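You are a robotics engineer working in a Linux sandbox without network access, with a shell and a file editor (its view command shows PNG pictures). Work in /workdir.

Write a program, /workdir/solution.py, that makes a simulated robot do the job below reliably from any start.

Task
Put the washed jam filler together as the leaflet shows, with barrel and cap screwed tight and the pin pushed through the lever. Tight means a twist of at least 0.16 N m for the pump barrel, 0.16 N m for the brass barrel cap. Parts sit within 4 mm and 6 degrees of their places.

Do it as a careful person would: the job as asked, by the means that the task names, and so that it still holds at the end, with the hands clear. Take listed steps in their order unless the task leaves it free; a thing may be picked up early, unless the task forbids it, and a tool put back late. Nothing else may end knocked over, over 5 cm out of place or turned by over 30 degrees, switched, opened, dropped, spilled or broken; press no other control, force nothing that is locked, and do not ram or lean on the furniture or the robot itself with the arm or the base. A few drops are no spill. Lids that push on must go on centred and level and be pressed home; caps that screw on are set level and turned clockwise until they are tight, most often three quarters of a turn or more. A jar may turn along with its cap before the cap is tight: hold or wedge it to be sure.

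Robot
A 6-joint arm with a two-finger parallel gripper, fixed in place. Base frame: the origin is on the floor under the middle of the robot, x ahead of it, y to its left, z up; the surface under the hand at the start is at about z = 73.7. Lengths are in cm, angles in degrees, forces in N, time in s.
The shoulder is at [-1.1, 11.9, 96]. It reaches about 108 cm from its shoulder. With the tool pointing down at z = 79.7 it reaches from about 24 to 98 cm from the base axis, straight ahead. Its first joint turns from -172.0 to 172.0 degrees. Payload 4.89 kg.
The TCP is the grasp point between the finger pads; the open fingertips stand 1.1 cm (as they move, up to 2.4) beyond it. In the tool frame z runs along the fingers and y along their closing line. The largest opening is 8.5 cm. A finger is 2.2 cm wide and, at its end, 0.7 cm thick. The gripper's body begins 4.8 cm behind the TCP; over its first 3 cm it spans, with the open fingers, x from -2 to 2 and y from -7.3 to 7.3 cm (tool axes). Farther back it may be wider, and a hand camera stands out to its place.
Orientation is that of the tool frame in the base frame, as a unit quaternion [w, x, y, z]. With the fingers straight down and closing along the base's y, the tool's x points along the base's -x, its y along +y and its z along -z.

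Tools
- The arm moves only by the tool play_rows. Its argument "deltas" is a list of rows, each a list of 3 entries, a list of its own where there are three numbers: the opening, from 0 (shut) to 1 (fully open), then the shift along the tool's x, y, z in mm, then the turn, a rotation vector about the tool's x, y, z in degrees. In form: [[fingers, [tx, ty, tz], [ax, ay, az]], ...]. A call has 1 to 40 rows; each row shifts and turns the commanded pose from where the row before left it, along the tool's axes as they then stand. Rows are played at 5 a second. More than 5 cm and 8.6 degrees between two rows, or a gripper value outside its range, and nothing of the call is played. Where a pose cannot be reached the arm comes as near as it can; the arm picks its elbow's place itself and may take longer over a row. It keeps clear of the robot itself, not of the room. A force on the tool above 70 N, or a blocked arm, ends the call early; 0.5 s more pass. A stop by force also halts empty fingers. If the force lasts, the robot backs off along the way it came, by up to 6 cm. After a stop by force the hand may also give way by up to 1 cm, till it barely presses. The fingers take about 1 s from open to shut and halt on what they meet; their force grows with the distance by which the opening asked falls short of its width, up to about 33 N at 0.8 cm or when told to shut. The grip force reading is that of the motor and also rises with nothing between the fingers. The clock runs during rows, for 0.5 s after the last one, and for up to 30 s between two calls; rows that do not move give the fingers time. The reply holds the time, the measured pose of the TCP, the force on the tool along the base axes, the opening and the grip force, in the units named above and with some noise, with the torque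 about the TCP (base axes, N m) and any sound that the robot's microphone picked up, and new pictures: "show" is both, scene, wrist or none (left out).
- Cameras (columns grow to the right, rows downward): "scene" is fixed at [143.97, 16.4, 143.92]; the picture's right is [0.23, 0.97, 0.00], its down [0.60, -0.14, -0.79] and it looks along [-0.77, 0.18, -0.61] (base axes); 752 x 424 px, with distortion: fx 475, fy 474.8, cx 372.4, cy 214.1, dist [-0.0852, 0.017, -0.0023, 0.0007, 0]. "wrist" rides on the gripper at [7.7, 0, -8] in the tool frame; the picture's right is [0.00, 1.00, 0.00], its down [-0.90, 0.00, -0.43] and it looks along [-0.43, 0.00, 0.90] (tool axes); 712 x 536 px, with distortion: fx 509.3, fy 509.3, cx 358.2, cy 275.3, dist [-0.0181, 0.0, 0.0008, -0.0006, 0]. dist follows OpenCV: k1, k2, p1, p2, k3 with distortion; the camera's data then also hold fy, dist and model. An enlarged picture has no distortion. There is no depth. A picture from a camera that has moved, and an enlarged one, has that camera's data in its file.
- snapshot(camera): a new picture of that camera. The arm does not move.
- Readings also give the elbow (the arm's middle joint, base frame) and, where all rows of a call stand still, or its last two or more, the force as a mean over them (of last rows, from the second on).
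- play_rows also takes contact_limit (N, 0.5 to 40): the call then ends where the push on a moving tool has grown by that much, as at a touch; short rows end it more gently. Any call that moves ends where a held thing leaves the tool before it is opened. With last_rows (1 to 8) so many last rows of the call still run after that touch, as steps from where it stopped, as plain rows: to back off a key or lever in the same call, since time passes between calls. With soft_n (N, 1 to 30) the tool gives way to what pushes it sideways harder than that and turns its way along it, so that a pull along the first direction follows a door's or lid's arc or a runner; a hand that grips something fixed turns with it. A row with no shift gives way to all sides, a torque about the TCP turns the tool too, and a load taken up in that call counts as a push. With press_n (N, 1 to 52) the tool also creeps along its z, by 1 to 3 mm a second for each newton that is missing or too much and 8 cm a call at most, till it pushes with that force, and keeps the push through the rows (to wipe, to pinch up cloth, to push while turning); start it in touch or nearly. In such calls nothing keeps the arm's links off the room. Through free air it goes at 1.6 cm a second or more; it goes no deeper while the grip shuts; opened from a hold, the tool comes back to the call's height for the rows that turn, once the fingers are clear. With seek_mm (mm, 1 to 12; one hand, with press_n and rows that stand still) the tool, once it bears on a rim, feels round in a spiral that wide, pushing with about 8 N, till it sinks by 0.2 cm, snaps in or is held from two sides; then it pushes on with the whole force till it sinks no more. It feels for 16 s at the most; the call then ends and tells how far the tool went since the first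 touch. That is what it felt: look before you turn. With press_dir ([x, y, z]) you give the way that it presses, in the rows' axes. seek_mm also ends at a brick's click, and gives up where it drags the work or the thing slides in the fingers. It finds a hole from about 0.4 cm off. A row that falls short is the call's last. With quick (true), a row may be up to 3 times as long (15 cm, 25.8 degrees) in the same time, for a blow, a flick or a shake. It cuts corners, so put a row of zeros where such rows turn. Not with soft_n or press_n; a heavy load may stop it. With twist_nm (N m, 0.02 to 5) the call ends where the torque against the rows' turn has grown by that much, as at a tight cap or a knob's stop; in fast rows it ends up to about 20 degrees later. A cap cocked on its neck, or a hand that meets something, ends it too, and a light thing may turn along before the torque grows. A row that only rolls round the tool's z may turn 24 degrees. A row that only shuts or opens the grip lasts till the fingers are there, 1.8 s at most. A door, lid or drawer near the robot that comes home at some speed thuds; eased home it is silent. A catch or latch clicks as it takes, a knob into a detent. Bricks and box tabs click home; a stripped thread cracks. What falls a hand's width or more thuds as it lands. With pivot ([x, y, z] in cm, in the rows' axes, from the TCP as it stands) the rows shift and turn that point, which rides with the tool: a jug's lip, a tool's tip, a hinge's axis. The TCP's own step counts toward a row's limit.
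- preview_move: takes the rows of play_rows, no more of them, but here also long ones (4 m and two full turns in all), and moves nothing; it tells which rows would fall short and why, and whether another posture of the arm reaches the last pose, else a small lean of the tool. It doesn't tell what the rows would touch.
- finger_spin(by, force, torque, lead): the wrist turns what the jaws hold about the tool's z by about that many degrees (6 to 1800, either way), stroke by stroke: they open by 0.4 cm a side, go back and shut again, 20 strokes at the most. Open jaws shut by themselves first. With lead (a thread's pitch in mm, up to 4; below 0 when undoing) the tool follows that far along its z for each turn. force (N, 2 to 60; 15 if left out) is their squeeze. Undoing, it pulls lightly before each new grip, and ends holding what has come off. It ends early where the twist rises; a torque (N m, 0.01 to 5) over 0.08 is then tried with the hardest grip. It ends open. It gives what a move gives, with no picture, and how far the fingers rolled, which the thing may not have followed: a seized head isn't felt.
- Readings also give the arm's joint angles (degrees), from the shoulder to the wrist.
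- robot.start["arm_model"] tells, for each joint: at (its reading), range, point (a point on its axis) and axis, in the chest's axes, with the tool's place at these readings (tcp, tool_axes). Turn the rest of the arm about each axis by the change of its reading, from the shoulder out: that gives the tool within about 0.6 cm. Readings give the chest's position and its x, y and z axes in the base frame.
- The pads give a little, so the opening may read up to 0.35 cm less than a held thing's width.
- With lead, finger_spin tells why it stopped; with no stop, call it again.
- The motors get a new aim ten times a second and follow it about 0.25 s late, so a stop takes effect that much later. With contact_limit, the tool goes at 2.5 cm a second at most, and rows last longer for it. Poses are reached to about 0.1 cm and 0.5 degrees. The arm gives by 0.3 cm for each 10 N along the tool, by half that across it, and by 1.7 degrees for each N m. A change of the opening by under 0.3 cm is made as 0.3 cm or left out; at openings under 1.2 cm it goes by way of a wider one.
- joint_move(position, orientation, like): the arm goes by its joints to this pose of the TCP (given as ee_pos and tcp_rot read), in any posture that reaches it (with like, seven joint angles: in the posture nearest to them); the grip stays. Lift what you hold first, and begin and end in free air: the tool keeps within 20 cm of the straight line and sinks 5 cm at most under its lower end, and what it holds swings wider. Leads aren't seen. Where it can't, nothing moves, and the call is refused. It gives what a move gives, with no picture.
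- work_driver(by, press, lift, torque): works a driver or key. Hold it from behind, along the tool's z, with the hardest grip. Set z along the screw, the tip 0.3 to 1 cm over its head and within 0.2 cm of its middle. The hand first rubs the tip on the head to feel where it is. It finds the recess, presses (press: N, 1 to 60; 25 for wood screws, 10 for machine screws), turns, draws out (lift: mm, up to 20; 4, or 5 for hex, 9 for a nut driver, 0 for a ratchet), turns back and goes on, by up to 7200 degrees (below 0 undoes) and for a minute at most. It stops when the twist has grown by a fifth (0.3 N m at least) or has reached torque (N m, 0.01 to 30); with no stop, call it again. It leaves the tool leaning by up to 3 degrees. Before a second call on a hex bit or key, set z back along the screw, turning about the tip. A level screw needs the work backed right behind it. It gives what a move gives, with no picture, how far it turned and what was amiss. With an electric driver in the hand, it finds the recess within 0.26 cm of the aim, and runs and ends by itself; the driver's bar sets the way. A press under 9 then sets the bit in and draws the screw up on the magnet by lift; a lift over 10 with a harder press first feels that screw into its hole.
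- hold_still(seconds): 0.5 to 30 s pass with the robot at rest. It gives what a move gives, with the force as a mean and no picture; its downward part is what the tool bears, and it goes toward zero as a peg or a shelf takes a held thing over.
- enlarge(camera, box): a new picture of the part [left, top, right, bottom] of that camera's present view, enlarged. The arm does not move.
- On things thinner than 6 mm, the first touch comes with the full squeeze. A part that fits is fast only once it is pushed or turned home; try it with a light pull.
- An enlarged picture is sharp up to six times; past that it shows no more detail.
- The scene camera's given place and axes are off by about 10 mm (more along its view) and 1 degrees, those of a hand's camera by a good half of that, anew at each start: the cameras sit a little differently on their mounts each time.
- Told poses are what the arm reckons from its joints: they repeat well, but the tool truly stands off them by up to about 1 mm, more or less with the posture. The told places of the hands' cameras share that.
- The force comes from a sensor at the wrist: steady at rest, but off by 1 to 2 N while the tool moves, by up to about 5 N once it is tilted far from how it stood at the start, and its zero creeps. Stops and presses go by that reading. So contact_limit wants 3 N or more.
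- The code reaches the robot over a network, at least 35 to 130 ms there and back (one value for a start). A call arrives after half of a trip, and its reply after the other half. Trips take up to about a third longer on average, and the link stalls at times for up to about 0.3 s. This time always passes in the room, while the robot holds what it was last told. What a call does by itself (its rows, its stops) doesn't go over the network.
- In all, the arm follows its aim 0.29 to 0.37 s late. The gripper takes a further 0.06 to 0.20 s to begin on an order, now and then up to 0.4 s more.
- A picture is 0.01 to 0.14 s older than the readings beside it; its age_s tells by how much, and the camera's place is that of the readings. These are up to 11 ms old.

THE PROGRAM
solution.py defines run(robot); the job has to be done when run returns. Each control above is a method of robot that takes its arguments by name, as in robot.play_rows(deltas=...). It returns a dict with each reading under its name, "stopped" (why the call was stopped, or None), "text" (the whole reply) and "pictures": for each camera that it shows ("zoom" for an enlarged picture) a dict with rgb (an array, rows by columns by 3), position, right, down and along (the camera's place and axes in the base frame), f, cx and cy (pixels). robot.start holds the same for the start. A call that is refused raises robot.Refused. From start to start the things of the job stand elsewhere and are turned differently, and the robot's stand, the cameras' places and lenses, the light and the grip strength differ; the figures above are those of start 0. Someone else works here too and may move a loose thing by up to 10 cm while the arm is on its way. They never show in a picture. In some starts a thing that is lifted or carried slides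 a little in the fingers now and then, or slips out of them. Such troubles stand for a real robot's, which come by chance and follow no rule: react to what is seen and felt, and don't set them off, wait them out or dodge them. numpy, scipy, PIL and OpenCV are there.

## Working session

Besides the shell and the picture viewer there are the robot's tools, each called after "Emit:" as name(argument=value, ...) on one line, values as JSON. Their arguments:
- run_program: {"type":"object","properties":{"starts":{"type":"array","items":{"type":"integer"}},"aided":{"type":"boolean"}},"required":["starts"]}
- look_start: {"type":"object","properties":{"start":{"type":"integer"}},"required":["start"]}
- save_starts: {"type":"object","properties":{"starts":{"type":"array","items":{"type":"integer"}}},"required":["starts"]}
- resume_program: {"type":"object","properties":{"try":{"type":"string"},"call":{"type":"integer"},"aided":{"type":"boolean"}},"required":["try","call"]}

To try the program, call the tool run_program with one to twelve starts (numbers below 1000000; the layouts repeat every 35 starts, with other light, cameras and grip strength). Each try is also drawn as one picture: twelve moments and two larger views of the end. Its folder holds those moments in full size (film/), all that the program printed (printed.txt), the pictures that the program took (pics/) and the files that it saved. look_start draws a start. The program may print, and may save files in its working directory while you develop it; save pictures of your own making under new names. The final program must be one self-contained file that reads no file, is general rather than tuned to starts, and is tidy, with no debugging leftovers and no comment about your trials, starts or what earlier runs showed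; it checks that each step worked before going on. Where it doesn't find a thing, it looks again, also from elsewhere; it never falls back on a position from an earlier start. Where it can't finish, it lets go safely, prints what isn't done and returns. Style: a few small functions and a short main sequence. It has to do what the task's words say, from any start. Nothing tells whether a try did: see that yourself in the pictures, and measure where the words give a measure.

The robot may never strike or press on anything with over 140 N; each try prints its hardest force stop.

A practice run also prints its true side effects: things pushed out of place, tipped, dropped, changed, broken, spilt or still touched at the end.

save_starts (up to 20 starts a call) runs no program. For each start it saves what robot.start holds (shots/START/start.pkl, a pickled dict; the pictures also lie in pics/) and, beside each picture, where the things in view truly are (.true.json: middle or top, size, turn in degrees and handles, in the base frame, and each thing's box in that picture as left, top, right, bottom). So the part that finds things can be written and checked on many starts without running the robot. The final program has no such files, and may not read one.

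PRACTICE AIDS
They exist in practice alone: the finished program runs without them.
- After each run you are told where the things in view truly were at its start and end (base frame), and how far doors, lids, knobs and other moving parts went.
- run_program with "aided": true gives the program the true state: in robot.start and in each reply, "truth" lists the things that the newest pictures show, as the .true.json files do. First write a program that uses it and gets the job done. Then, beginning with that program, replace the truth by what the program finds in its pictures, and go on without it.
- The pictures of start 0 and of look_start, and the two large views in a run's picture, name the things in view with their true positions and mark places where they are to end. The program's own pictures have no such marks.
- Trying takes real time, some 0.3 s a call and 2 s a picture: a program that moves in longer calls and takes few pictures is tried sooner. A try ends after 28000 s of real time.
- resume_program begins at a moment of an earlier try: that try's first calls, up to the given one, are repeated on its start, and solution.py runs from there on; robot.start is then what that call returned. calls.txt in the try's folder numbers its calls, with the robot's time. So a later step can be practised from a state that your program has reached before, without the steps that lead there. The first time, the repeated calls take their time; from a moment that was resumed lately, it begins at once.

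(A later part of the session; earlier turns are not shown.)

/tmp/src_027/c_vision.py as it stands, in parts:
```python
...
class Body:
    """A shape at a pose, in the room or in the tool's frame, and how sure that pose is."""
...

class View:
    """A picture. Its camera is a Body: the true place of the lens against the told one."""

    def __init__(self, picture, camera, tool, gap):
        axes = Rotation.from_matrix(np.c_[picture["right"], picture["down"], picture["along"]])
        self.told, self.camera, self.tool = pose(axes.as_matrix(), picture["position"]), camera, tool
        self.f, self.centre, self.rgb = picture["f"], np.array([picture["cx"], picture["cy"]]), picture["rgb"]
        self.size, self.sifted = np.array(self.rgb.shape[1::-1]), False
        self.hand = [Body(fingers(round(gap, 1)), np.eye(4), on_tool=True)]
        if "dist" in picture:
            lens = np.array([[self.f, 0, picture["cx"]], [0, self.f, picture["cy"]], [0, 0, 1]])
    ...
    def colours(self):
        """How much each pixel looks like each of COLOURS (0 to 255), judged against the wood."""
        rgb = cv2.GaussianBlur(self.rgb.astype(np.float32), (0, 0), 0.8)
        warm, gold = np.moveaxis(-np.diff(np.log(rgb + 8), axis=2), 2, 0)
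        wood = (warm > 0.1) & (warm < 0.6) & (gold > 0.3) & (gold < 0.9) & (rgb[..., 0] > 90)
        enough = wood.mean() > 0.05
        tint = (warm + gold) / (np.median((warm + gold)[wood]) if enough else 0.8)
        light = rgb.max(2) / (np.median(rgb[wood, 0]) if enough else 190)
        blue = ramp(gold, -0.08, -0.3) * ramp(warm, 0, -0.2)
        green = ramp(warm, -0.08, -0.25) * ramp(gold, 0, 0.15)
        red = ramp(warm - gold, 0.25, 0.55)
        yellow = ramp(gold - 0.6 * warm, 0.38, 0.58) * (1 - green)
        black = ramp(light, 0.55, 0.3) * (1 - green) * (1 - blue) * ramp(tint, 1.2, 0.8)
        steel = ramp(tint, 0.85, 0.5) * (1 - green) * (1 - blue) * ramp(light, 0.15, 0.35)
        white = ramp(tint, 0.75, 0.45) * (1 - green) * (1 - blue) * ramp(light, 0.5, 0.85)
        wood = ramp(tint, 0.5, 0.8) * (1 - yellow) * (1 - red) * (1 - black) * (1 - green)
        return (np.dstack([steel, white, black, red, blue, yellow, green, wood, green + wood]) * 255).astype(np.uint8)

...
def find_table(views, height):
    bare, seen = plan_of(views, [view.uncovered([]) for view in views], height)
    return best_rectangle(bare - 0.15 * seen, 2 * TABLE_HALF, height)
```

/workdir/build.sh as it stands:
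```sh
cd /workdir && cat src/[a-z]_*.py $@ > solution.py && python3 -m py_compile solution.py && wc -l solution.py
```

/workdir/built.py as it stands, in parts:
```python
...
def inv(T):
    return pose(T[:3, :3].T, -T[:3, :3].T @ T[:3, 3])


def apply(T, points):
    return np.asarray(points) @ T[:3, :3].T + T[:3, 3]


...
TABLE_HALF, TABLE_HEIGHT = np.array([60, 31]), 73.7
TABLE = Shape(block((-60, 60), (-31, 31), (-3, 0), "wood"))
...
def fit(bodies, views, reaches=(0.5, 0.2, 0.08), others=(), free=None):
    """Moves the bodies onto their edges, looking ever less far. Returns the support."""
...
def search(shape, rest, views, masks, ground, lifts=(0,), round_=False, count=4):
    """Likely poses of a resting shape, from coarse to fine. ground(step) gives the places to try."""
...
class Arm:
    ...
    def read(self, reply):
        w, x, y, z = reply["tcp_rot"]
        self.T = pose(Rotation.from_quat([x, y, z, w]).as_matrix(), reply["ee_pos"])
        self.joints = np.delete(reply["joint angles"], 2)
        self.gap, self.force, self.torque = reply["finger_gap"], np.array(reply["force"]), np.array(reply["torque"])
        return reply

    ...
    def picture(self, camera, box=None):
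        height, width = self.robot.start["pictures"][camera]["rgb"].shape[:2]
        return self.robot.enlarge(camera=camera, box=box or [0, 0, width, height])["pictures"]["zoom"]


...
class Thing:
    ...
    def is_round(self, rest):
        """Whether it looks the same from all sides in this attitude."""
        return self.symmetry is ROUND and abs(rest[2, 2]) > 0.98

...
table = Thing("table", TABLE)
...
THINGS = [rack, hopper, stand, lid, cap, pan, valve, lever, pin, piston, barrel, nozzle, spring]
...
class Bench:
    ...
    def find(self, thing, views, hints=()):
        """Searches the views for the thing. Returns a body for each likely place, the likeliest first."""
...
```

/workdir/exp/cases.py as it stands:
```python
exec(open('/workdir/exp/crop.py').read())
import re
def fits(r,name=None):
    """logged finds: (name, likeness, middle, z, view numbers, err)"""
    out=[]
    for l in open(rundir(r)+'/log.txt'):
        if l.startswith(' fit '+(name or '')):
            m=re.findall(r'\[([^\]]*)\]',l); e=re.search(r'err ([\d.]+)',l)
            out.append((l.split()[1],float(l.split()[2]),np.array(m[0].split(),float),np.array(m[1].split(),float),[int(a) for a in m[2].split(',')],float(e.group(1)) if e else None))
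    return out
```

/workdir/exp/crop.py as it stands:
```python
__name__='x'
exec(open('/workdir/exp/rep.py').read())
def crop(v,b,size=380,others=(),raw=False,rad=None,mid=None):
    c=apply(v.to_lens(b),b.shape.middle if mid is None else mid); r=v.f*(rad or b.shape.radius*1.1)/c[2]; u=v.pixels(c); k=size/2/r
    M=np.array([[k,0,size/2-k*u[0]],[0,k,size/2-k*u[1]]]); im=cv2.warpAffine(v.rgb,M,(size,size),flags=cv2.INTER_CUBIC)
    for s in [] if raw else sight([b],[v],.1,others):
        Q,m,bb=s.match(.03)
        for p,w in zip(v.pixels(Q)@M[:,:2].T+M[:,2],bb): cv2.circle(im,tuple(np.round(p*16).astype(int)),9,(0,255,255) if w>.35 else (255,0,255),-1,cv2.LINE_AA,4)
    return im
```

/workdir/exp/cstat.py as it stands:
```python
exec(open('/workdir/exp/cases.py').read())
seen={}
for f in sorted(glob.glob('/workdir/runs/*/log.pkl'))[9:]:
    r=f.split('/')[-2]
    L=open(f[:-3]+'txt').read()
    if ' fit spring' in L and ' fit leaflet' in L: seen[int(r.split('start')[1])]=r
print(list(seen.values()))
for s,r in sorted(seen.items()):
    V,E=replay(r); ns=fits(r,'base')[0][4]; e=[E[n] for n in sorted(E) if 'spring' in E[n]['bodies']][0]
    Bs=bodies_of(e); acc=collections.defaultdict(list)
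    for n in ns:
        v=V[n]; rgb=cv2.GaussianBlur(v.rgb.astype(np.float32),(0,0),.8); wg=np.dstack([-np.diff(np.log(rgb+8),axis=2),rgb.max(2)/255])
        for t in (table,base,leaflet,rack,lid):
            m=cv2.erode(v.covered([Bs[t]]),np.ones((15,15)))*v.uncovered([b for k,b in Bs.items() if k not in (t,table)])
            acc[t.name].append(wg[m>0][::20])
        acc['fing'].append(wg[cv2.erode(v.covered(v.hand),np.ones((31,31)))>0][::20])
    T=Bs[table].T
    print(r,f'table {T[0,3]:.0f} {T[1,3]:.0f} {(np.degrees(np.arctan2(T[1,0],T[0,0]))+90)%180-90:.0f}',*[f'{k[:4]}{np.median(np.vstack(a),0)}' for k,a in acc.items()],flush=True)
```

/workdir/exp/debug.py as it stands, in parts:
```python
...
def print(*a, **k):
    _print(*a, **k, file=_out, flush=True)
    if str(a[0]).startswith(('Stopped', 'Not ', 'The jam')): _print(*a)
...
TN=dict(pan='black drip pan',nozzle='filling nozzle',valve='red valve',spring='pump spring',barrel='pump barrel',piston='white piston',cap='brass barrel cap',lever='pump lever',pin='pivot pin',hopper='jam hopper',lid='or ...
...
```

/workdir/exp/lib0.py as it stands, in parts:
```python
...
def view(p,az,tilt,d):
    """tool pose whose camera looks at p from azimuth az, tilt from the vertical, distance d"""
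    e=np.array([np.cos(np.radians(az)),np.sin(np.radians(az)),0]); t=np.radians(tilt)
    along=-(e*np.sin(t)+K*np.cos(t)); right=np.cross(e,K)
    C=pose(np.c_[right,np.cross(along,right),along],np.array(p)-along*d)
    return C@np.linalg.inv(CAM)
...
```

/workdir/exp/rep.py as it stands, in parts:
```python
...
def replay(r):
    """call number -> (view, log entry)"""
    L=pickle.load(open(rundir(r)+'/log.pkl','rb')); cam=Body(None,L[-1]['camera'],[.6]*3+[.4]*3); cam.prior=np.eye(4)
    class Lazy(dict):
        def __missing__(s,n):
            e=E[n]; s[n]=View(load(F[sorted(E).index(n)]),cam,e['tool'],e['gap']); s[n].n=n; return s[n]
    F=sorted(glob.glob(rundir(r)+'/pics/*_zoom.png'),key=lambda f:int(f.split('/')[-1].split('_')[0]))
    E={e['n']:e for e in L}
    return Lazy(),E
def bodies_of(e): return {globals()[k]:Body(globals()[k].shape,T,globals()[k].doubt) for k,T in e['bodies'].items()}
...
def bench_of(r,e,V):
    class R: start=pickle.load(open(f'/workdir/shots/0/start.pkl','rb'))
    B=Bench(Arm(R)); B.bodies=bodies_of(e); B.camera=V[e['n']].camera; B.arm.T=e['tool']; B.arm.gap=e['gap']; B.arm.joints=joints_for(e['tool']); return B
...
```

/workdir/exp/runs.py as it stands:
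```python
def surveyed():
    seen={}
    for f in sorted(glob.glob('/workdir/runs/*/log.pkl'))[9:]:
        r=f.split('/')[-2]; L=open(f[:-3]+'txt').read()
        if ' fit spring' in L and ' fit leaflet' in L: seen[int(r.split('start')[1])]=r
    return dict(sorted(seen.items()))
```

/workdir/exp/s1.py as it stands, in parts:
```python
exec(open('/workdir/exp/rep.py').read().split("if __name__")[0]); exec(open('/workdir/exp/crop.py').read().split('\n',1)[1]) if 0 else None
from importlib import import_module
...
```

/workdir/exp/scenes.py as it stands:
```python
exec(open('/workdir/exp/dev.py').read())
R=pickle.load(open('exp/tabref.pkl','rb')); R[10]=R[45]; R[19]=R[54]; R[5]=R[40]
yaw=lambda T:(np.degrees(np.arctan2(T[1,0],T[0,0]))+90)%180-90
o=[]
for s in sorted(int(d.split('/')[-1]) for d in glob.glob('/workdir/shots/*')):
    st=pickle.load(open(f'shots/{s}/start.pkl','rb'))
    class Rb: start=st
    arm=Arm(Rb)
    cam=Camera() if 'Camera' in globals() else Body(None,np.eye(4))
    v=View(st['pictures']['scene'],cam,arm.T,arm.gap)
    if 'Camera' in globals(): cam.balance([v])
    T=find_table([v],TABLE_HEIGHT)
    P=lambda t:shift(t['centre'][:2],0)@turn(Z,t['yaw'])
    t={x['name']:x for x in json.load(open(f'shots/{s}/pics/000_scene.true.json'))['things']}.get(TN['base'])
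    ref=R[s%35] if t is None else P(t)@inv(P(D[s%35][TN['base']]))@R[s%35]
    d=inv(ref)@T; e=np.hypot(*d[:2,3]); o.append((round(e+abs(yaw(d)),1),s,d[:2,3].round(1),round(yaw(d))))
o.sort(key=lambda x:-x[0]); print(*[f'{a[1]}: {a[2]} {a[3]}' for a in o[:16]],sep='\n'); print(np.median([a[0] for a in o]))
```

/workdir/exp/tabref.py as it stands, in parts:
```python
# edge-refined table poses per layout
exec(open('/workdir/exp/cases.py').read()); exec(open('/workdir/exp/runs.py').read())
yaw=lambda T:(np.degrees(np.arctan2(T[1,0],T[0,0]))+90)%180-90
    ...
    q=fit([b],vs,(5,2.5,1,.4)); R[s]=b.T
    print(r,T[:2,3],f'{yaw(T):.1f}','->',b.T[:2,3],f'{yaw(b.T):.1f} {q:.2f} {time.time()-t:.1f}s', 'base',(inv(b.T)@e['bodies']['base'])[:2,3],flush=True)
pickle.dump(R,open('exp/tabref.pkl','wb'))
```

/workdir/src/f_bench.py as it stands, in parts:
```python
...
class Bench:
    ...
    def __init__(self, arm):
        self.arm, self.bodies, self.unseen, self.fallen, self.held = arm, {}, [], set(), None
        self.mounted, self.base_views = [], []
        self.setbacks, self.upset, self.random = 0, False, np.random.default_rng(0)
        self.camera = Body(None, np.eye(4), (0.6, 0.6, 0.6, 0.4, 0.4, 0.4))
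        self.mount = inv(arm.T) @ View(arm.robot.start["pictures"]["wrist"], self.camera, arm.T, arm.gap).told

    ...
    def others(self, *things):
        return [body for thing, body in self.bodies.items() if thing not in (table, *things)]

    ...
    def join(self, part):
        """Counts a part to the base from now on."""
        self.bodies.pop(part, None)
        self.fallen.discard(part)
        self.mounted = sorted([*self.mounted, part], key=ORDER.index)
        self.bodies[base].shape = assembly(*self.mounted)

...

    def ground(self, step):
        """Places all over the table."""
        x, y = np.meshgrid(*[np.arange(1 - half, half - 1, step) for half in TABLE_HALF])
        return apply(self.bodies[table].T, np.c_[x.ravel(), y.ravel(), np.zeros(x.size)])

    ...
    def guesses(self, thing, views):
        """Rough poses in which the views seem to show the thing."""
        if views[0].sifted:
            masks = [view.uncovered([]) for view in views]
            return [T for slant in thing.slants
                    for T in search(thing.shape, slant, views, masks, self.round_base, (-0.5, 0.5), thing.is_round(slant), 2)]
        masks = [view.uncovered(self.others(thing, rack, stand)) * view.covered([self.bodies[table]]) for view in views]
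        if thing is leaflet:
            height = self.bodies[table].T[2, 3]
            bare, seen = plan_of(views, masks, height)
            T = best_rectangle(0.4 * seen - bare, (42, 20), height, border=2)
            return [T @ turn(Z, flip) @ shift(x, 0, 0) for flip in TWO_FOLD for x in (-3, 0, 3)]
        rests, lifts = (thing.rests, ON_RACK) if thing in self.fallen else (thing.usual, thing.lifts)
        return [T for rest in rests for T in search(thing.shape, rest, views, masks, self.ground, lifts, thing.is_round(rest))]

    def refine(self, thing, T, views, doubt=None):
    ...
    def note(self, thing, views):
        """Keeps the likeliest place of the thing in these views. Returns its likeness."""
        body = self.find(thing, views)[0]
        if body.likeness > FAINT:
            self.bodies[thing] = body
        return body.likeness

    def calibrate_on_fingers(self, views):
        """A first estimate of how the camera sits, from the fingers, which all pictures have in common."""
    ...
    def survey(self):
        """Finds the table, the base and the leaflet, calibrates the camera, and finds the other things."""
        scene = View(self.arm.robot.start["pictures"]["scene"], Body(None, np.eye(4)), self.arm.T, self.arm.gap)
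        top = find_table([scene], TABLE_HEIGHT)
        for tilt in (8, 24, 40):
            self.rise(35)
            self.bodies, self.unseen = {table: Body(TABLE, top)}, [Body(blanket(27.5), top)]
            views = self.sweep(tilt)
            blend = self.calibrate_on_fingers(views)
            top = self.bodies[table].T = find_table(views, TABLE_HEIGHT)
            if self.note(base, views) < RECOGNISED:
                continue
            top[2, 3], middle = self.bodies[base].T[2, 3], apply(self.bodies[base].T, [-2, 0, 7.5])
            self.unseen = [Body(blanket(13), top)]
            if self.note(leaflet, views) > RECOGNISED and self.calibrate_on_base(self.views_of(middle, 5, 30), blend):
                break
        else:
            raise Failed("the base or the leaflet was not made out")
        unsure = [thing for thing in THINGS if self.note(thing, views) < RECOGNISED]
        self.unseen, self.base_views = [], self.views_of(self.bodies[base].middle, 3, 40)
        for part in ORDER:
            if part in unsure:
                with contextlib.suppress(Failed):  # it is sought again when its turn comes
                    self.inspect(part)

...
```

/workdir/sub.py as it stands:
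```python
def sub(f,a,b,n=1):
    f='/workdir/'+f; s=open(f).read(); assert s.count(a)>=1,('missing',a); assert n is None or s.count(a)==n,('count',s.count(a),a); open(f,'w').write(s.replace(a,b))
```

```bash
cd /workdir && python3 - <<'E'
from sub import sub
sub('src/c_vision.py','''class View:
    """A picture. Its camera is a Body: the true place of the lens against the told one."""
''','''class Camera(Body):
    """The true place of a lens against the told one, and the gains that rid its pictures of their colour cast."""

    def __init__(self):
        super().__init__(None, np.eye(4), (0.6, 0.6, 0.6, 0.4, 0.4, 0.4))
        self.gains = np.ones(3, np.float32)

    def balance(self, views):
        """Takes the palest things in these views for a slightly warm grey."""
        pixels = np.vstack([cv2.blur(view.rgb, (8, 8))[::8, ::8].reshape(-1, 3) for view in views]).astype(np.float32)
        pixels = pixels[(pixels.min(1) > 60) & (pixels.max(1) < 245)]
        palest = pixels[np.argsort(pixels[:, 1] / pixels[:, 2])[:len(pixels) // 4]]
        gains = np.median(palest[:, 1:2] / palest, axis=0) * np.float32([1.05, 1, 0.95])
        self.gains = gains / gains.min()


class View:
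    """A picture, and the poses of its camera and of the hand."""
''')
sub('src/c_vision.py','''        rgb = cv2.GaussianBlur(self.rgb.astype(np.float32), (0, 0), 0.8)
''','''        rgb = cv2.GaussianBlur(np.minimum(self.rgb * self.camera.gains, 255), (0, 0), 0.8)
''')
sub('src/c_vision.py','''wood = (warm > 0.1) & (warm < 0.6) & (gold > 0.3) & (gold < 0.9) & (rgb[..., 0] > 90)''','''wood = (warm > 0) & (warm < 0.6) & (gold > 0.26) & (gold < 0.62) & (rgb[..., 0] > 90)''')
sub('src/c_vision.py','if enough else 0.8)','if enough else 0.7)')
sub('src/f_bench.py','''        self.camera = Body(None, np.eye(4), (0.6, 0.6, 0.6, 0.4, 0.4, 0.4))
''','''        self.camera = Camera()
''')
sub('src/f_bench.py','''Body(None, np.eye(4)), self.arm.T, self.arm.gap)
''','''Camera(), self.arm.T, self.arm.gap)
        scene.camera.balance([scene])
''')
sub('src/f_bench.py','''            blend = self.calibrate_on_fingers(views)
''','''            self.camera.balance(views)
            blend = self.calibrate_on_fingers(views)
''')
sub('exp/rep.py',"cam=Body(None,L[-1]['camera'],[.6]*3+[.4]*3); cam.prior=np.eye(4)","cam=Camera(); cam.T=L[-1]['camera']")
sub('exp/rep.py',"    return Lazy(),E","    V=Lazy(); cam.balance([V[n] for n in sorted(E)[:10]])\n    return V,E")
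sub('exp/cstat.py',"rgb=cv2.GaussianBlur(v.rgb.astype(np.float32),(0,0),.8)","rgb=cv2.GaussianBlur(np.minimum(v.rgb*v.camera.gains,255),(0,0),.8)")
sub('exp/cstat.py',"    T=Bs[table].T","    T=find_table([V[n] for n in ns],TABLE_HEIGHT); print(v.camera.gains,end='')")
sub('exp/cstat.py',"for k,a in acc.items()]","for k,a in acc.items() if k[:4] in ('tabl','dryi','lid')]")
E
(python3 exp/scenes.py > /tmp/a.txt &) ; python3 exp/cstat.py | tail -n +2; cat /tmp/a.txt
```

```text
[1.   1.06 1.15]017_start0 table 62 28 -50 tabl[0.25 0.36 0.86] dryi[-0.43  0.28  0.67] lid[0.24 0.79 1.  ]
[1.   1.04 1.12]018_start1 table 75 -44 84 tabl[0.24 0.38 0.86] dryi[-0.35  0.26  0.68] lid[0.22 0.75 1.  ]
[1.   1.03 1.09]016_start2 table 32 56 0 tabl[0.21 0.32 0.89] dryi[-0.42  0.26  0.74] lid[0.19 0.65 1.  ]
[1.   1.03 1.08]018_start3 table 19 62 5 tabl[0.22 0.33 0.95] dryi[-0.4   0.26  0.74] lid[0.08 0.61 1.  ]
[1.   1.04 1.1 ]017_start4 table 25 50 -3 tabl[0.2  0.33 0.99] dryi[-0.41  0.27  0.8 ] lid[0.08 0.65 1.  ]
[1.11 1.07 1.  ]018_start5 table 34 50 -7 tabl[0.22 0.31 0.95] dryi[-0.4   0.24  0.81] lid[0.1  0.61 1.  ]
[1.01 1.   1.03]019_start6 table 54 29 -49 tabl[0.23 0.35 0.82] dryi[-0.42  0.28  0.6 ] lid[0.27 0.79 0.98]
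[1.   1.03 1.11]019_start7 table 22 66 -5 tabl[0.21 0.33 0.93] dryi[-0.44  0.28  0.77] lid[0.16 0.69 1.  ]
[1.   1.05 1.08]018_start8 table 34 52 -4 tabl[0.22 0.34 0.92] dryi[-0.42  0.27  0.71] lid[0.19 0.71 1.  ]
[1.   1.01 1.05]019_start9 table 20 69 1 tabl[0.22 0.33 0.89] dryi[-0.45  0.27  0.7 ] lid[0.19 0.63 1.  ]
[1.   1.1  1.16]019_start10 table 51 37 -39 tabl[0.25 0.35 0.78] dryi[-0.43  0.3   0.62] lid[0.3  0.79 0.95]
[1.   1.04 1.04]019_start11 table 25 54 2 tabl[0.26 0.36 0.77] dryi[-0.43  0.29  0.6 ] lid[0.32 0.76 0.96]
[1.   1.03 1.09]018_start12 table 38 58 -6 tabl[0.25 0.37 0.83] dryi[-0.43  0.31  0.68] lid[0.25 0.71 0.98]
[1.   1.01 1.07]019_start13 table 61 27 -42 tabl[0.22 0.33 0.88] dryi[-0.44  0.27  0.69] lid[0.19 0.71 0.99]
[1.01 1.   1.01]020_start14 table 29 63 -1 tabl[0.22 0.35 0.83] dryi[-0.43  0.28  0.69] lid[0.22 0.69 0.94]
[1.   1.03 1.1 ]019_start15 table 54 26 -49 tabl[0.27 0.36 0.76] dryi[-0.42  0.3   0.58] lid[0.32 0.74 0.94]
[1.   1.06 1.17]018_start16 table 23 63 -1 tabl[0.24 0.35 0.88] dryi[-0.45  0.3   0.66] lid[0.27 0.74 1.  ]
[1.   1.01 1.05]019_start17 table 20 60 0 tabl[0.23 0.35 0.8 ] dryi[-0.41  0.28  0.62] lid[0.25 0.72 0.93]
[1.03 1.   1.01]017_start18 table 32 54 -1 tabl[0.26 0.36 0.73] dryi[-0.45  0.33  0.54] lid[0.29 0.76 0.84]
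[1.   1.   1.05]023_start20 table 66 24 -43 tabl[0.24 0.36 0.87] dryi[-0.46  0.32  0.59] lid[0.25 0.73 0.99]
[1.   1.02 1.08]023_start21 table 60 22 -42 tabl[0.27 0.37 0.7 ] dryi[-0.45  0.31  0.51] lid[0.29 0.72 0.84]
[1.   1.   1.07]023_start22 table 65 28 -52 tabl[0.26 0.36 0.78] dryi[-0.45  0.3   0.62] lid[0.3  0.75 0.96]
[1.   1.03 1.06]023_start23 table 63 35 -42 tabl[0.23 0.34 0.82] dryi[-0.46  0.3   0.64] lid[0.27 0.71 0.96]
[1.   1.06 1.15]023_start24 table 54 30 -46 tabl[0.22 0.34 0.94] dryi[-0.39  0.27  0.73] lid[0.17 0.65 1.  ]
[1.   1.02 1.03]023_start25 table 23 56 4 tabl[0.21 0.31 0.81] dryi[-0.46  0.26  0.62] lid[0.23 0.67 0.94]
[1.   1.04 1.09]023_start26 table 14 55 6 tabl[0.23 0.35 0.86] dryi[-0.38  0.26  0.73] lid[0.21 0.67 1.  ]
[1.   1.02 1.03]023_start27 table 30 68 0 tabl[0.24 0.33 0.85] dryi[-0.48  0.28  0.71] lid[0.21 0.74 1.  ]
[1.   1.01 1.04]020_start37 table 32 56 0 tabl[0.22 0.35 0.83] dryi[-0.4   0.28  0.64] lid[0.22 0.65 0.91]
[1.   1.03 1.09]020_start38 table 18 62 5 tabl[0.25 0.38 0.79] dryi[-0.39  0.31  0.62] lid[0.27 0.77 0.95]
[1.   1.   1.05]020_start39 table 25 50 -3 tabl[0.3  0.39 0.71] dryi[-0.42  0.31  0.53] lid[0.38 0.84 0.86]
[1.   1.03 1.08]020_start40 table 34 50 -7 tabl[0.27 0.36 0.79] dryi[-0.43  0.3   0.64] lid[0.32 0.76 0.99]
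[1.   1.07 1.13]020_start45 table 52 36 -39 tabl[0.22 0.34 0.93] dryi[-0.44  0.28  0.76] lid[0.17 0.76 1.  ]
[1.   1.3  1.55]025_start46 table 24 54 3 tabl[0.13 0.33 1.  ] dryi[-0.4   0.27  0.86] lid[0.   0.64 1.  ]
[1.   1.08 1.15]020_start47 table 38 58 -6 tabl[0.21 0.34 0.87] dryi[-0.41  0.26  0.76] lid[0.17 0.57 0.95]
[1.02 1.   1.04]020_start49 table 28 64 0 tabl[0.22 0.35 0.82] dryi[-0.4   0.29  0.68] lid[0.2  0.59 0.93]
[1.02 1.   1.01]020_start51 table 23 64 -2 tabl[0.24 0.36 0.78] dryi[-0.41  0.29  0.66] lid[0.28 0.78 0.92]
[1.   1.02 1.03]020_start53 table 33 54 -2 tabl[0.28 0.36 0.8 ] dryi[-0.42  0.29  0.65] lid[0.29 0.79 1.  ]
[1.   1.   1.03]020_start54 table 33 62 -4 tabl[0.23 0.34 0.9 ] dryi[-0.42  0.28  0.67] lid[0.2  0.71 1.  ]
[1.   1.04 1.06]025_start62 table 32 68 0 tabl[0.24 0.35 0.8 ] dryi[-0.45  0.3   0.71] lid[0.23 0.71 0.96]
[1.   1.06 1.15]022_start71 table 52 -73 39 tabl[0.26 0.38 0.89] dryi[-0.38  0.27  0.65] lid[0.21 0.83 1.  ]
[1.   1.03 1.07]022_start76 table 54 29 -49 tabl[0.25 0.35 0.83] dryi[-0.41  0.29  0.68] lid[0.26 0.74 1.  ]
[1.   1.01 1.07]022_start77 table 22 66 -5 tabl[0.26 0.38 0.7 ] dryi[-0.39  0.32  0.54] lid[0.27 0.75 0.81]
[1.   1.02 1.06]022_start78 table 33 52 -4 tabl[0.21 0.33 0.9 ] dryi[-0.4   0.27  0.71] lid[0.17 0.58 0.97]
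[1.01 1.   1.04]022_start82 table 38 58 -6 tabl[0.21 0.33 0.87] dryi[-0.41  0.27  0.73] lid[0.15 0.6  1.  ]
[1.   1.04 1.11]022_start84 table 28 64 0 tabl[0.22 0.35 0.82] dryi[-0.45  0.29  0.66] lid[0.25 0.71 0.93]
[1.   1.01 1.03]025_start97 table 32 69 -1 tabl[0.25 0.36 0.78] dryi[-0.45  0.32  0.63] lid[0.27 0.74 0.91]
[1.   1.   1.04]025_start117 table 38 58 -6 tabl[0.24 0.34 0.86] dryi[-0.43  0.27  0.69] lid[0.24 0.74 1.  ]
517: [-6.8  1.3] -3
394: [ 8.6 -0.8] 1
16: [4.6 2.4] -4
1: [ 2.7 -2.3] -4
352: [3.9 1.4] -3
24: [ 5. -3.] -1
474: [ 6.2 -2.8] 0
356: [-4.1  1.7] -2
481: [6.3 0.9] 0
402: [ 3.2 -0.3] -3
515: [ 5.1 -0.9] 1
358: [ 3.7 -4.3] 0
365: [-2.6 -0.7] -3
510: [-3.   2.1] -2
23: [ 4.9 -0. ] -1
361: [5.1 0.7] -1
3.8
```

```bash
cd /workdir && python3 - <<'E'
from sub import sub
sub('src/c_vision.py','[1.05, 1, 0.95]','[1.07, 1, 0.91]')
sub('src/c_vision.py','''        rgb = cv2.GaussianBlur(np.minimum(self.rgb * self.camera.gains, 255), (0, 0), 0.8)
''','''        rgb = self.rgb * self.camera.gains
        rgb = cv2.GaussianBlur(np.where(self.rgb > 250, rgb.max(2, keepdims=True), rgb), (0, 0), 0.8)
''')
sub('src/c_vision.py','wood = (warm > 0) & (warm < 0.6) & (gold > 0.26) & (gold < 0.62)','wood = (warm > -0.02) & (warm < 0.6) & (gold > 0.28) & (gold < 0.62)')
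sub('src/c_vision.py','''        gains = np.median(palest[:, 1:2] / palest, axis=0) * np.float32([1.07, 1, 0.91])
        self.gains = gains / gains.min()
''','''        self.gains = np.median(palest[:, 1:2] / palest, axis=0) * np.float32([1.07, 1, 0.91])
''')
E
cat > exp/n97.py <<'E'
exec(open('/workdir/exp/cases.py').read())
r=sys.argv[1]; thing=globals()[sys.argv[2]]; true=np.array(eval(sys.argv[3]))
V,E=replay(r); ns=fits(r,'base')[0][4] if len(sys.argv)<5 else eval(sys.argv[4]); e=[E[n] for n in sorted(E) if 'spring' in E[n]['bodies']][0]
B=bench_of(r,e,V); vs=[V[n] for n in ns]
for t in THINGS[THINGS.index(thing):]: B.bodies.pop(t,None)
_bs=best_spread
def best_spread(g,s,*a):
    near=np.linalg.norm(g[:,:2]-true,axis=1)<1.2; out=_bs(g,s,*a); k=np.argmax(s)
    print(len(g),'best',g[k],s[k].round(2),'near',near.sum(),s[near].max().round(2) if near.any() else None,g[near][np.argmax(s[near])] if near.any() else '','kept',(np.linalg.norm(out[:,:2]-true,axis=1)<1.2).sum())
    return out
for b in B.find(thing,vs): print(b.likeness,b.middle)
E
python3 exp/n97.py 025_start97 nozzle 49.8,79.4;  python3 exp/n97.py 025_start46 nozzle 35.3,67.5; python3 exp/n97.py 025_start46 spring 7.7,74.1; python3 exp/n97.py 025_start46 barrel " -12.8,52"
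```

```text
108000 best [-13.09  99.14  75.71   3.14] 0.86 near 360 0.74 [49.89 79.35 75.71  2.79] kept 0
6400 best [ 0.63 98.75 76.16 -0.04] 1.32 near 0 None  kept 0
4800 best [-9.1  99.14 75.49 -0.02] 1.25 near 0 None  kept 0
0.35311490771052023 [-4.81 98.16 78.33]
0.3311753376799458 [-9.26 99.04 75.84]
108000 best [84.29 58.25 74.41  4.71] 0.88 near 144 0.64 [35.   66.94 74.41  1.4 ] kept 0
6400 best [44.84 85.23 74.86  6.15] 1.2 near 0 None  kept 0
4800 best [44.77 85.16 75.08  6.13] 1.1 near 0 None  kept 0
0.28715247194327564 [53.98 22.76 72.97]
0.2461446837761186 [44.27 85.94 73.8 ]
3000 best [ 9.02 85.74 73.71  0.  ] 0.78 near 0 None  kept 0
1600 best [85.08 65.58 73.71  0.  ] 1.02 near 0 None  kept 0
1200 best [84.93 65.4  73.71  0.  ] 0.94 near 0 None  kept 0
0.22003955350426124 [85.1  65.48 75.5 ]
0.18427039975857953 [84.47 77.76 75.51]
108000 best [ 9.59 86.27 73.71  6.11] 0.81 near 576 0.7 [-12.77  51.71  73.71   5.59] kept 0
3200 best [69.44 21.92 73.71  0.13] 1.14 near 0 None  kept 0
2400 best [ 9.3  85.54 73.71  0.02] 1.07 near 0 None  kept 0
0.220806762752697 [ 9.05 85.77 76.16]
0.1567195287522895 [69.41 21.38 76.15]
```

```bash
cd /workdir && cat > exp/tabref2.py <<'E'
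exec(open('/workdir/exp/cases.py').read()); exec(open('/workdir/exp/runs.py').read())
yaw=lambda T:(np.degrees(np.arctan2(T[1,0],T[0,0]))+90)%180-90
for s,r in sorted(surveyed().items(),key=lambda x:x[0]%35):
    V,E=replay(r); ns=fits(r,'base')[0][4]; e=[E[n] for n in sorted(E) if 'spring' in E[n]['bodies']][0]; vs=[V[n] for n in ns]
    T=find_table(vs,TABLE_HEIGHT); T[2,3]=e['bodies']['table'][2,3]; b=Body(TABLE,T,(1,1,1e-4,1e-4,1e-4,1))
    q=fit([b],vs,(1.5,.6))
    m={k:np.min(TABLE_HALF-np.abs(apply(inv(b.T),D[s%35][n]['centre'])[:2])) for k,n in TN.items() if n in D[s%35]}; k=min(m,key=m.get)
    print(s%35,r,T[:2,3],f'{yaw(T):.1f}','->',b.T[:2,3],f'{yaw(b.T):.1f} {q:.2f} dz {(b.T-T)[2,3]:.4f}',k,round(m[k],1),flush=True)
E
python3 exp/tabref2.py
```

```text
0 017_start0 [62.07 27.93] -50.0 -> [62.14 27.57] -50.1 0.47 dz -0.0000 nozzle 6.2
1 018_start1 [ 75.35 -43.62] 84.0 -> [ 75.58 -43.84] 84.6 0.49 dz 0.0000 valve 6.5
1 022_start71 [ 52.05 -73.02] 39.0 -> [ 52.14 -72.92] 39.6 0.32 dz -0.0000 nozzle -20.7
2 016_start2 [32.5 55.5] 0.0 -> [32.65 55.17] -0.1 0.42 dz -0.0000 lever 8.7
2 020_start37 [32.5 55.5] 0.0 -> [32.64 55.18] -0.3 0.43 dz -0.0000 lever 8.6
3 018_start3 [19.13 62.41] 5.0 -> [18.68 62.54] 4.7 0.61 dz -0.0000 nozzle 2.7
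3 020_start38 [18.14 62.32] 5.0 -> [18.5  62.35] 4.9 0.66 dz -0.0000 nozzle 2.6
4 017_start4 [25.16 50.25] -3.0 -> [25.18 50.01] -3.0 0.55 dz -0.0000 barrel 8.7
4 020_start39 [25.16 50.25] -3.0 -> [25.39 50.67] -3.5 0.38 dz -0.0000 nozzle 9.3
5 018_start5 [33.82 49.75] -7.0 -> [34.21 49.24] -6.6 0.60 dz -0.0000 pin 2.4
5 020_start40 [33.82 49.75] -7.0 -> [34.17 49.22] -6.7 0.46 dz -0.0000 pin 2.3
6 019_start6 [53.76 28.85] -49.0 -> [53.78 29.  ] -48.7 0.44 dz -0.0000 pin 3.3
6 022_start76 [53.76 28.85] -49.0 -> [53.68 28.73] -48.5 0.43 dz -0.0000 pin 3.1
7 019_start7 [22.32 65.81] -5.0 -> [22.59 65.87] -5.5 0.50 dz -0.0000 valve 4.8
7 022_start77 [22.32 65.81] -5.0 -> [22.57 66.14] -5.2 0.55 dz -0.0000 valve 5.0
8 018_start8 [34.23 52.24] -4.0 -> [34.02 51.94] -3.7 0.45 dz -0.0000 cap 1.9
8 022_start78 [33.23 52.31] -4.0 -> [33.68 51.58] -3.6 0.52 dz -0.0000 cap 1.5
9 019_start9 [20.3  68.86] 1.0 -> [19.77 68.65] 1.6 0.41 dz -0.0000 spring 12.6
10 019_start10 [50.9  36.63] -39.0 -> [50.93 36.69] -38.2 0.43 dz -0.0000 nozzle 4.7
10 020_start45 [51.67 36.  ] -39.0 -> [50.93 36.77] -38.4 0.45 dz -0.0000 nozzle 4.7
11 019_start11 [24.62 54.39] 2.0 -> [24.12 53.97] 2.5 0.53 dz -0.0000 pin 3.2
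11 025_start46 [24.62 54.39] 2.0 -> [24.14 53.89] 2.5 0.45 dz -0.0000 pin 3.1
12 018_start12 [37.76 57.87] -6.0 -> [37.07 57.72] -5.4 0.49 dz -0.0000 pin 1.9
12 020_start47 [37.76 57.87] -6.0 -> [37.47 57.72] -5.6 0.51 dz -0.0000 pin 1.9
12 022_start82 [37.76 57.87] -6.0 -> [37.39 57.73] -5.5 0.48 dz -0.0000 pin 1.9
12 025_start117 [37.76 57.87] -6.0 -> [37.4 57.6] -5.5 0.42 dz -0.0000 pin 1.8
13 019_start13 [60.92 26.56] -42.0 -> [60.89 26.88] -42.5 0.48 dz -0.0000 valve 2.3
14 020_start14 [28.6  63.01] -1.0 -> [28.28 63.01] -0.5 0.40 dz -0.0000 valve 5.9
14 020_start49 [28.5 63.5] 0.0 -> [28.43 63.29] -0.6 0.46 dz -0.0000 valve 6.2
14 022_start84 [28.5 63.5] 0.0 -> [28.16 63.34] -0.5 0.44 dz -0.0000 valve 6.2
15 019_start15 [53.56 26.03] -49.0 -> [53.53 25.45] -47.8 0.33 dz -0.0000 valve 6.6
16 018_start16 [22.6  63.12] -1.0 -> [22.74 63.48] -1.2 0.55 dz -0.0000 spring 1.0
16 020_start51 [22.74 63.75] -2.0 -> [22.57 63.39] -0.9 0.34 dz -0.0000 spring 0.9
17 019_start17 [20.5 60.5] 0.0 -> [20.55 60.37] -0.8 0.39 dz -0.0000 nozzle 1.5
18 017_start18 [32.45 53.94] -1.0 -> [32.94 53.94] -1.4 0.47 dz -0.0000 spring 7.6
18 020_start53 [33.42 54.37] -2.0 -> [32.95 53.97] -1.4 0.41 dz -0.0000 spring 7.7
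19 020_start54 [32.93 62.35] -4.0 -> [33.14 62.54] -3.8 0.55 dz -0.0000 pin 6.9
20 023_start20 [66.39 23.54] -43.0 -> [66.34 23.21] -42.8 0.45 dz -0.0000 spring 5.4
21 023_start21 [59.73 22.25] -42.0 -> [59.74 22.24] -42.5 0.41 dz -0.0000 spring 5.0
22 023_start22 [64.75 28.38] -52.0 -> [64.8  27.78] -51.4 0.51 dz -0.0000 spring 2.9
23 023_start23 [63.3  35.18] -42.0 -> [63.69 35.21] -43.1 0.24 dz 0.0000 pin 2.2
24 023_start24 [53.57 30.18] -46.0 -> [53.5  29.94] -45.8 0.42 dz -0.0000 piston 6.9
25 023_start25 [22.63 56.22] 4.0 -> [22.25 56.55] 4.4 0.65 dz -0.0000 piston 7.9
26 023_start26 [13.8  55.25] 6.0 -> [13.47 55.24] 6.2 0.53 dz -0.0000 valve 3.2
27 023_start27 [30.5 67.5] 0.0 -> [30.61 67.86] -0.2 0.42 dz -0.0000 base 17.8
27 025_start62 [31.5 68.5] 0.0 -> [31.04 68.1 ] -0.5 0.41 dz -0.0000 base 18.0
27 025_start97 [31.71 68.96] -1.0 -> [30.99 67.93] -0.3 0.38 dz -0.0000 base 17.8
```

```bash
cd /workdir && python3 - <<'E'
from sub import sub
sub('src/f_bench.py','''    def ground(self, step):
        """Places all over the table."""
        x, y = np.meshgrid(*[np.arange(1 - half, half - 1, step) for half in TABLE_HALF])
''','''    def ground(self, step, margin=1):
        """Places all over the table."""
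        x, y = np.meshgrid(*[np.arange(margin - half, half - margin, step) for half in TABLE_HALF])
''')
sub('src/f_bench.py','''        return [T for rest in rests for T in search(thing.shape, rest, views, masks, self.ground, lifts, thing.is_round(rest))]
''','''        grounds = [functools.partial(self.ground, margin=margin) for margin in (0.7, 5)]  # the table's edge looks like steel
        return [T for rest, ground in itertools.product(rests, grounds)
                for T in search(thing.shape, rest, views, masks, ground, lifts, thing.is_round(rest))]
''')
sub('src/f_bench.py','''{table: Body(TABLE, top)}, [Body''','''{table: Body(TABLE, top, (1, 1, 1e-4, 1e-4, 1e-4, 1))}, [Body''')
sub('src/f_bench.py','''        unsure = [thing for thing in THINGS''','''        fit([self.bodies[table]], views, (1.5, 0.6, 0.3), self.others())
        unsure = [thing for thing in THINGS''')
E
cat > exp/resurvey.py <<'E'
exec(open('/workdir/exp/cases.py').read()); exec(open('/workdir/exp/runs.py').read())
RS=sys.argv[1:] if len(sys.argv[1])>2 else list(surveyed().values())[::-1][int(sys.argv[1])::2]
for r in RS:
    V,E=replay(r); ns=fits(r,'base')[0][4]; e=[E[n] for n in sorted(E) if 'leaflet' in E[n]['bodies']][5]; vs=[V[n] for n in ns]
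    B=bench_of(r,e,V); B.bodies={t:B.bodies[t] for t in (table,base,leaflet)}
    T=find_table(vs,TABLE_HEIGHT); T[2,3]=e['bodies']['table'][2,3]; B.bodies[table]=Body(TABLE,T,(1,1,1e-4,1e-4,1e-4,1))
    fit([B.bodies[table]],vs,(1.5,.6,.3),B.others()); o=[]; t0=time.process_time()
    for t in THINGS:
        k=[k for k in TN if globals()[k] is t][0]; q=B.note(t,vs); old=fits(r,k)[0]
        d=np.linalg.norm(B.bodies[t].middle-old[2]) if t in B.bodies else 99
        if q<.5 or abs(q-old[1])>.12 or d>1: o.append(f'{k} {old[1]:.2f}->{q:.2f} d{d:.0f}')
    print(r,f'{time.process_time()-t0:.0f}s',' | '.join(o),flush=True)
E
export OMP_NUM_THREADS=1 OPENBLAS_NUM_THREADS=1; (python3 exp/resurvey.py 0 > /tmp/r0.txt 2>&1 &) ; timeout 560 python3 exp/resurvey.py 1 > /tmp/r1.txt 2>&1; cat /tmp/r0.txt /tmp/r1.txt
```

```text
025_start117 37s nozzle 0.45->0.45 d0
022_start84 35s nozzle 0.48->0.47 d0
022_start78 32s nozzle 0.31->0.47 d38
022_start76 38s 
025_start62 39s stand 0.15->0.16 d0
020_start53 36s rack 0.33->0.77 d3 | cap 0.28->0.30 d0
020_start49 34s nozzle 0.46->0.47 d0
025_start46 38s stand 0.90->1.10 d0 | cap 0.83->0.66 d0 | barrel 0.27->0.69 d33 | nozzle 0.28->0.52 d50 | spring 0.19->0.86 d77
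020_start40 39s stand 0.16->0.17 d0 | nozzle 0.46->0.45 d0
020_start38 38s 
023_start27 39s stand 0.14->0.14 d99
023_start25 39s 
023_start23 41s nozzle 0.39->0.37 d0
023_start21 38s nozzle 0.38->0.38 d0
025_start97 38s stand 0.13->0.14 d99 | nozzle 0.35->0.58 d58
022_start82 35s nozzle 0.37->0.39 d0
022_start77 36s nozzle 0.43->0.46 d1
022_start71 32s stand 0.16->0.16 d0 | nozzle 0.43->0.39 d1
020_start54 34s stand 0.16->0.16 d0
020_start51 38s barrel 0.25->0.60 d1
020_start47 37s 
020_start45 35s 
020_start39 37s 
020_start37 37s 
023_start26 33s nozzle 0.28->0.56 d30
023_start24 41s stand 0.13->0.15 d0
023_start22 42s stand 0.17->0.17 d0
023_start20 40s stand 0.19->0.19 d0 | nozzle 0.48->0.48 d0
```

```bash
cd /workdir && pkill -f resurvey; ./build.sh exp/debug.py && python3 exp/rep.py 020_start53 .5 -3 -5 -7 -9 -11 -13 -15 -17 -19; grep " fit cap" runs/020_start53/log.txt | cut -c1-150
```

```text
1980 solution.py
 fit cap 0.28 [-3.5  71.25 75.68] z[-0. -0.  1.] [3, 5, 7, 9, 11, 13, 15, 17, 19, 21]  err 0.1 [0.04, 0.04] 1s
 fit cap 0.83 [-3.55 71.2  75.71] z[0. 0. 1.] [39, 41]  err 0.1 [] 1s
 fit cap 0.82 [-3.52 71.21 75.7 ] z[-0.  0.  1.] [317, 319]  err 0.1 [] 1s
 fit cap 0.82 [-3.54 71.26 75.7 ] z[-0.    0.01  1.  ] [322] True err 0.1
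 fit cap 0.87 [-3.53 71.25 75.71] z[0.   0.01 1.  ] [324] True err 0.1
 fit cap 0.83 [29.55 65.55 88.31] z[0.   0.02 1.  ] [334] True err 0.2
 fit cap 0.83 [29.55 65.56 88.31] z[0.   0.02 1.  ] [337] True err 0.2
 fit cap 0.84 [29.57 65.56 88.28] z[0.01 0.01 1.  ] [339] True err 0.2
```

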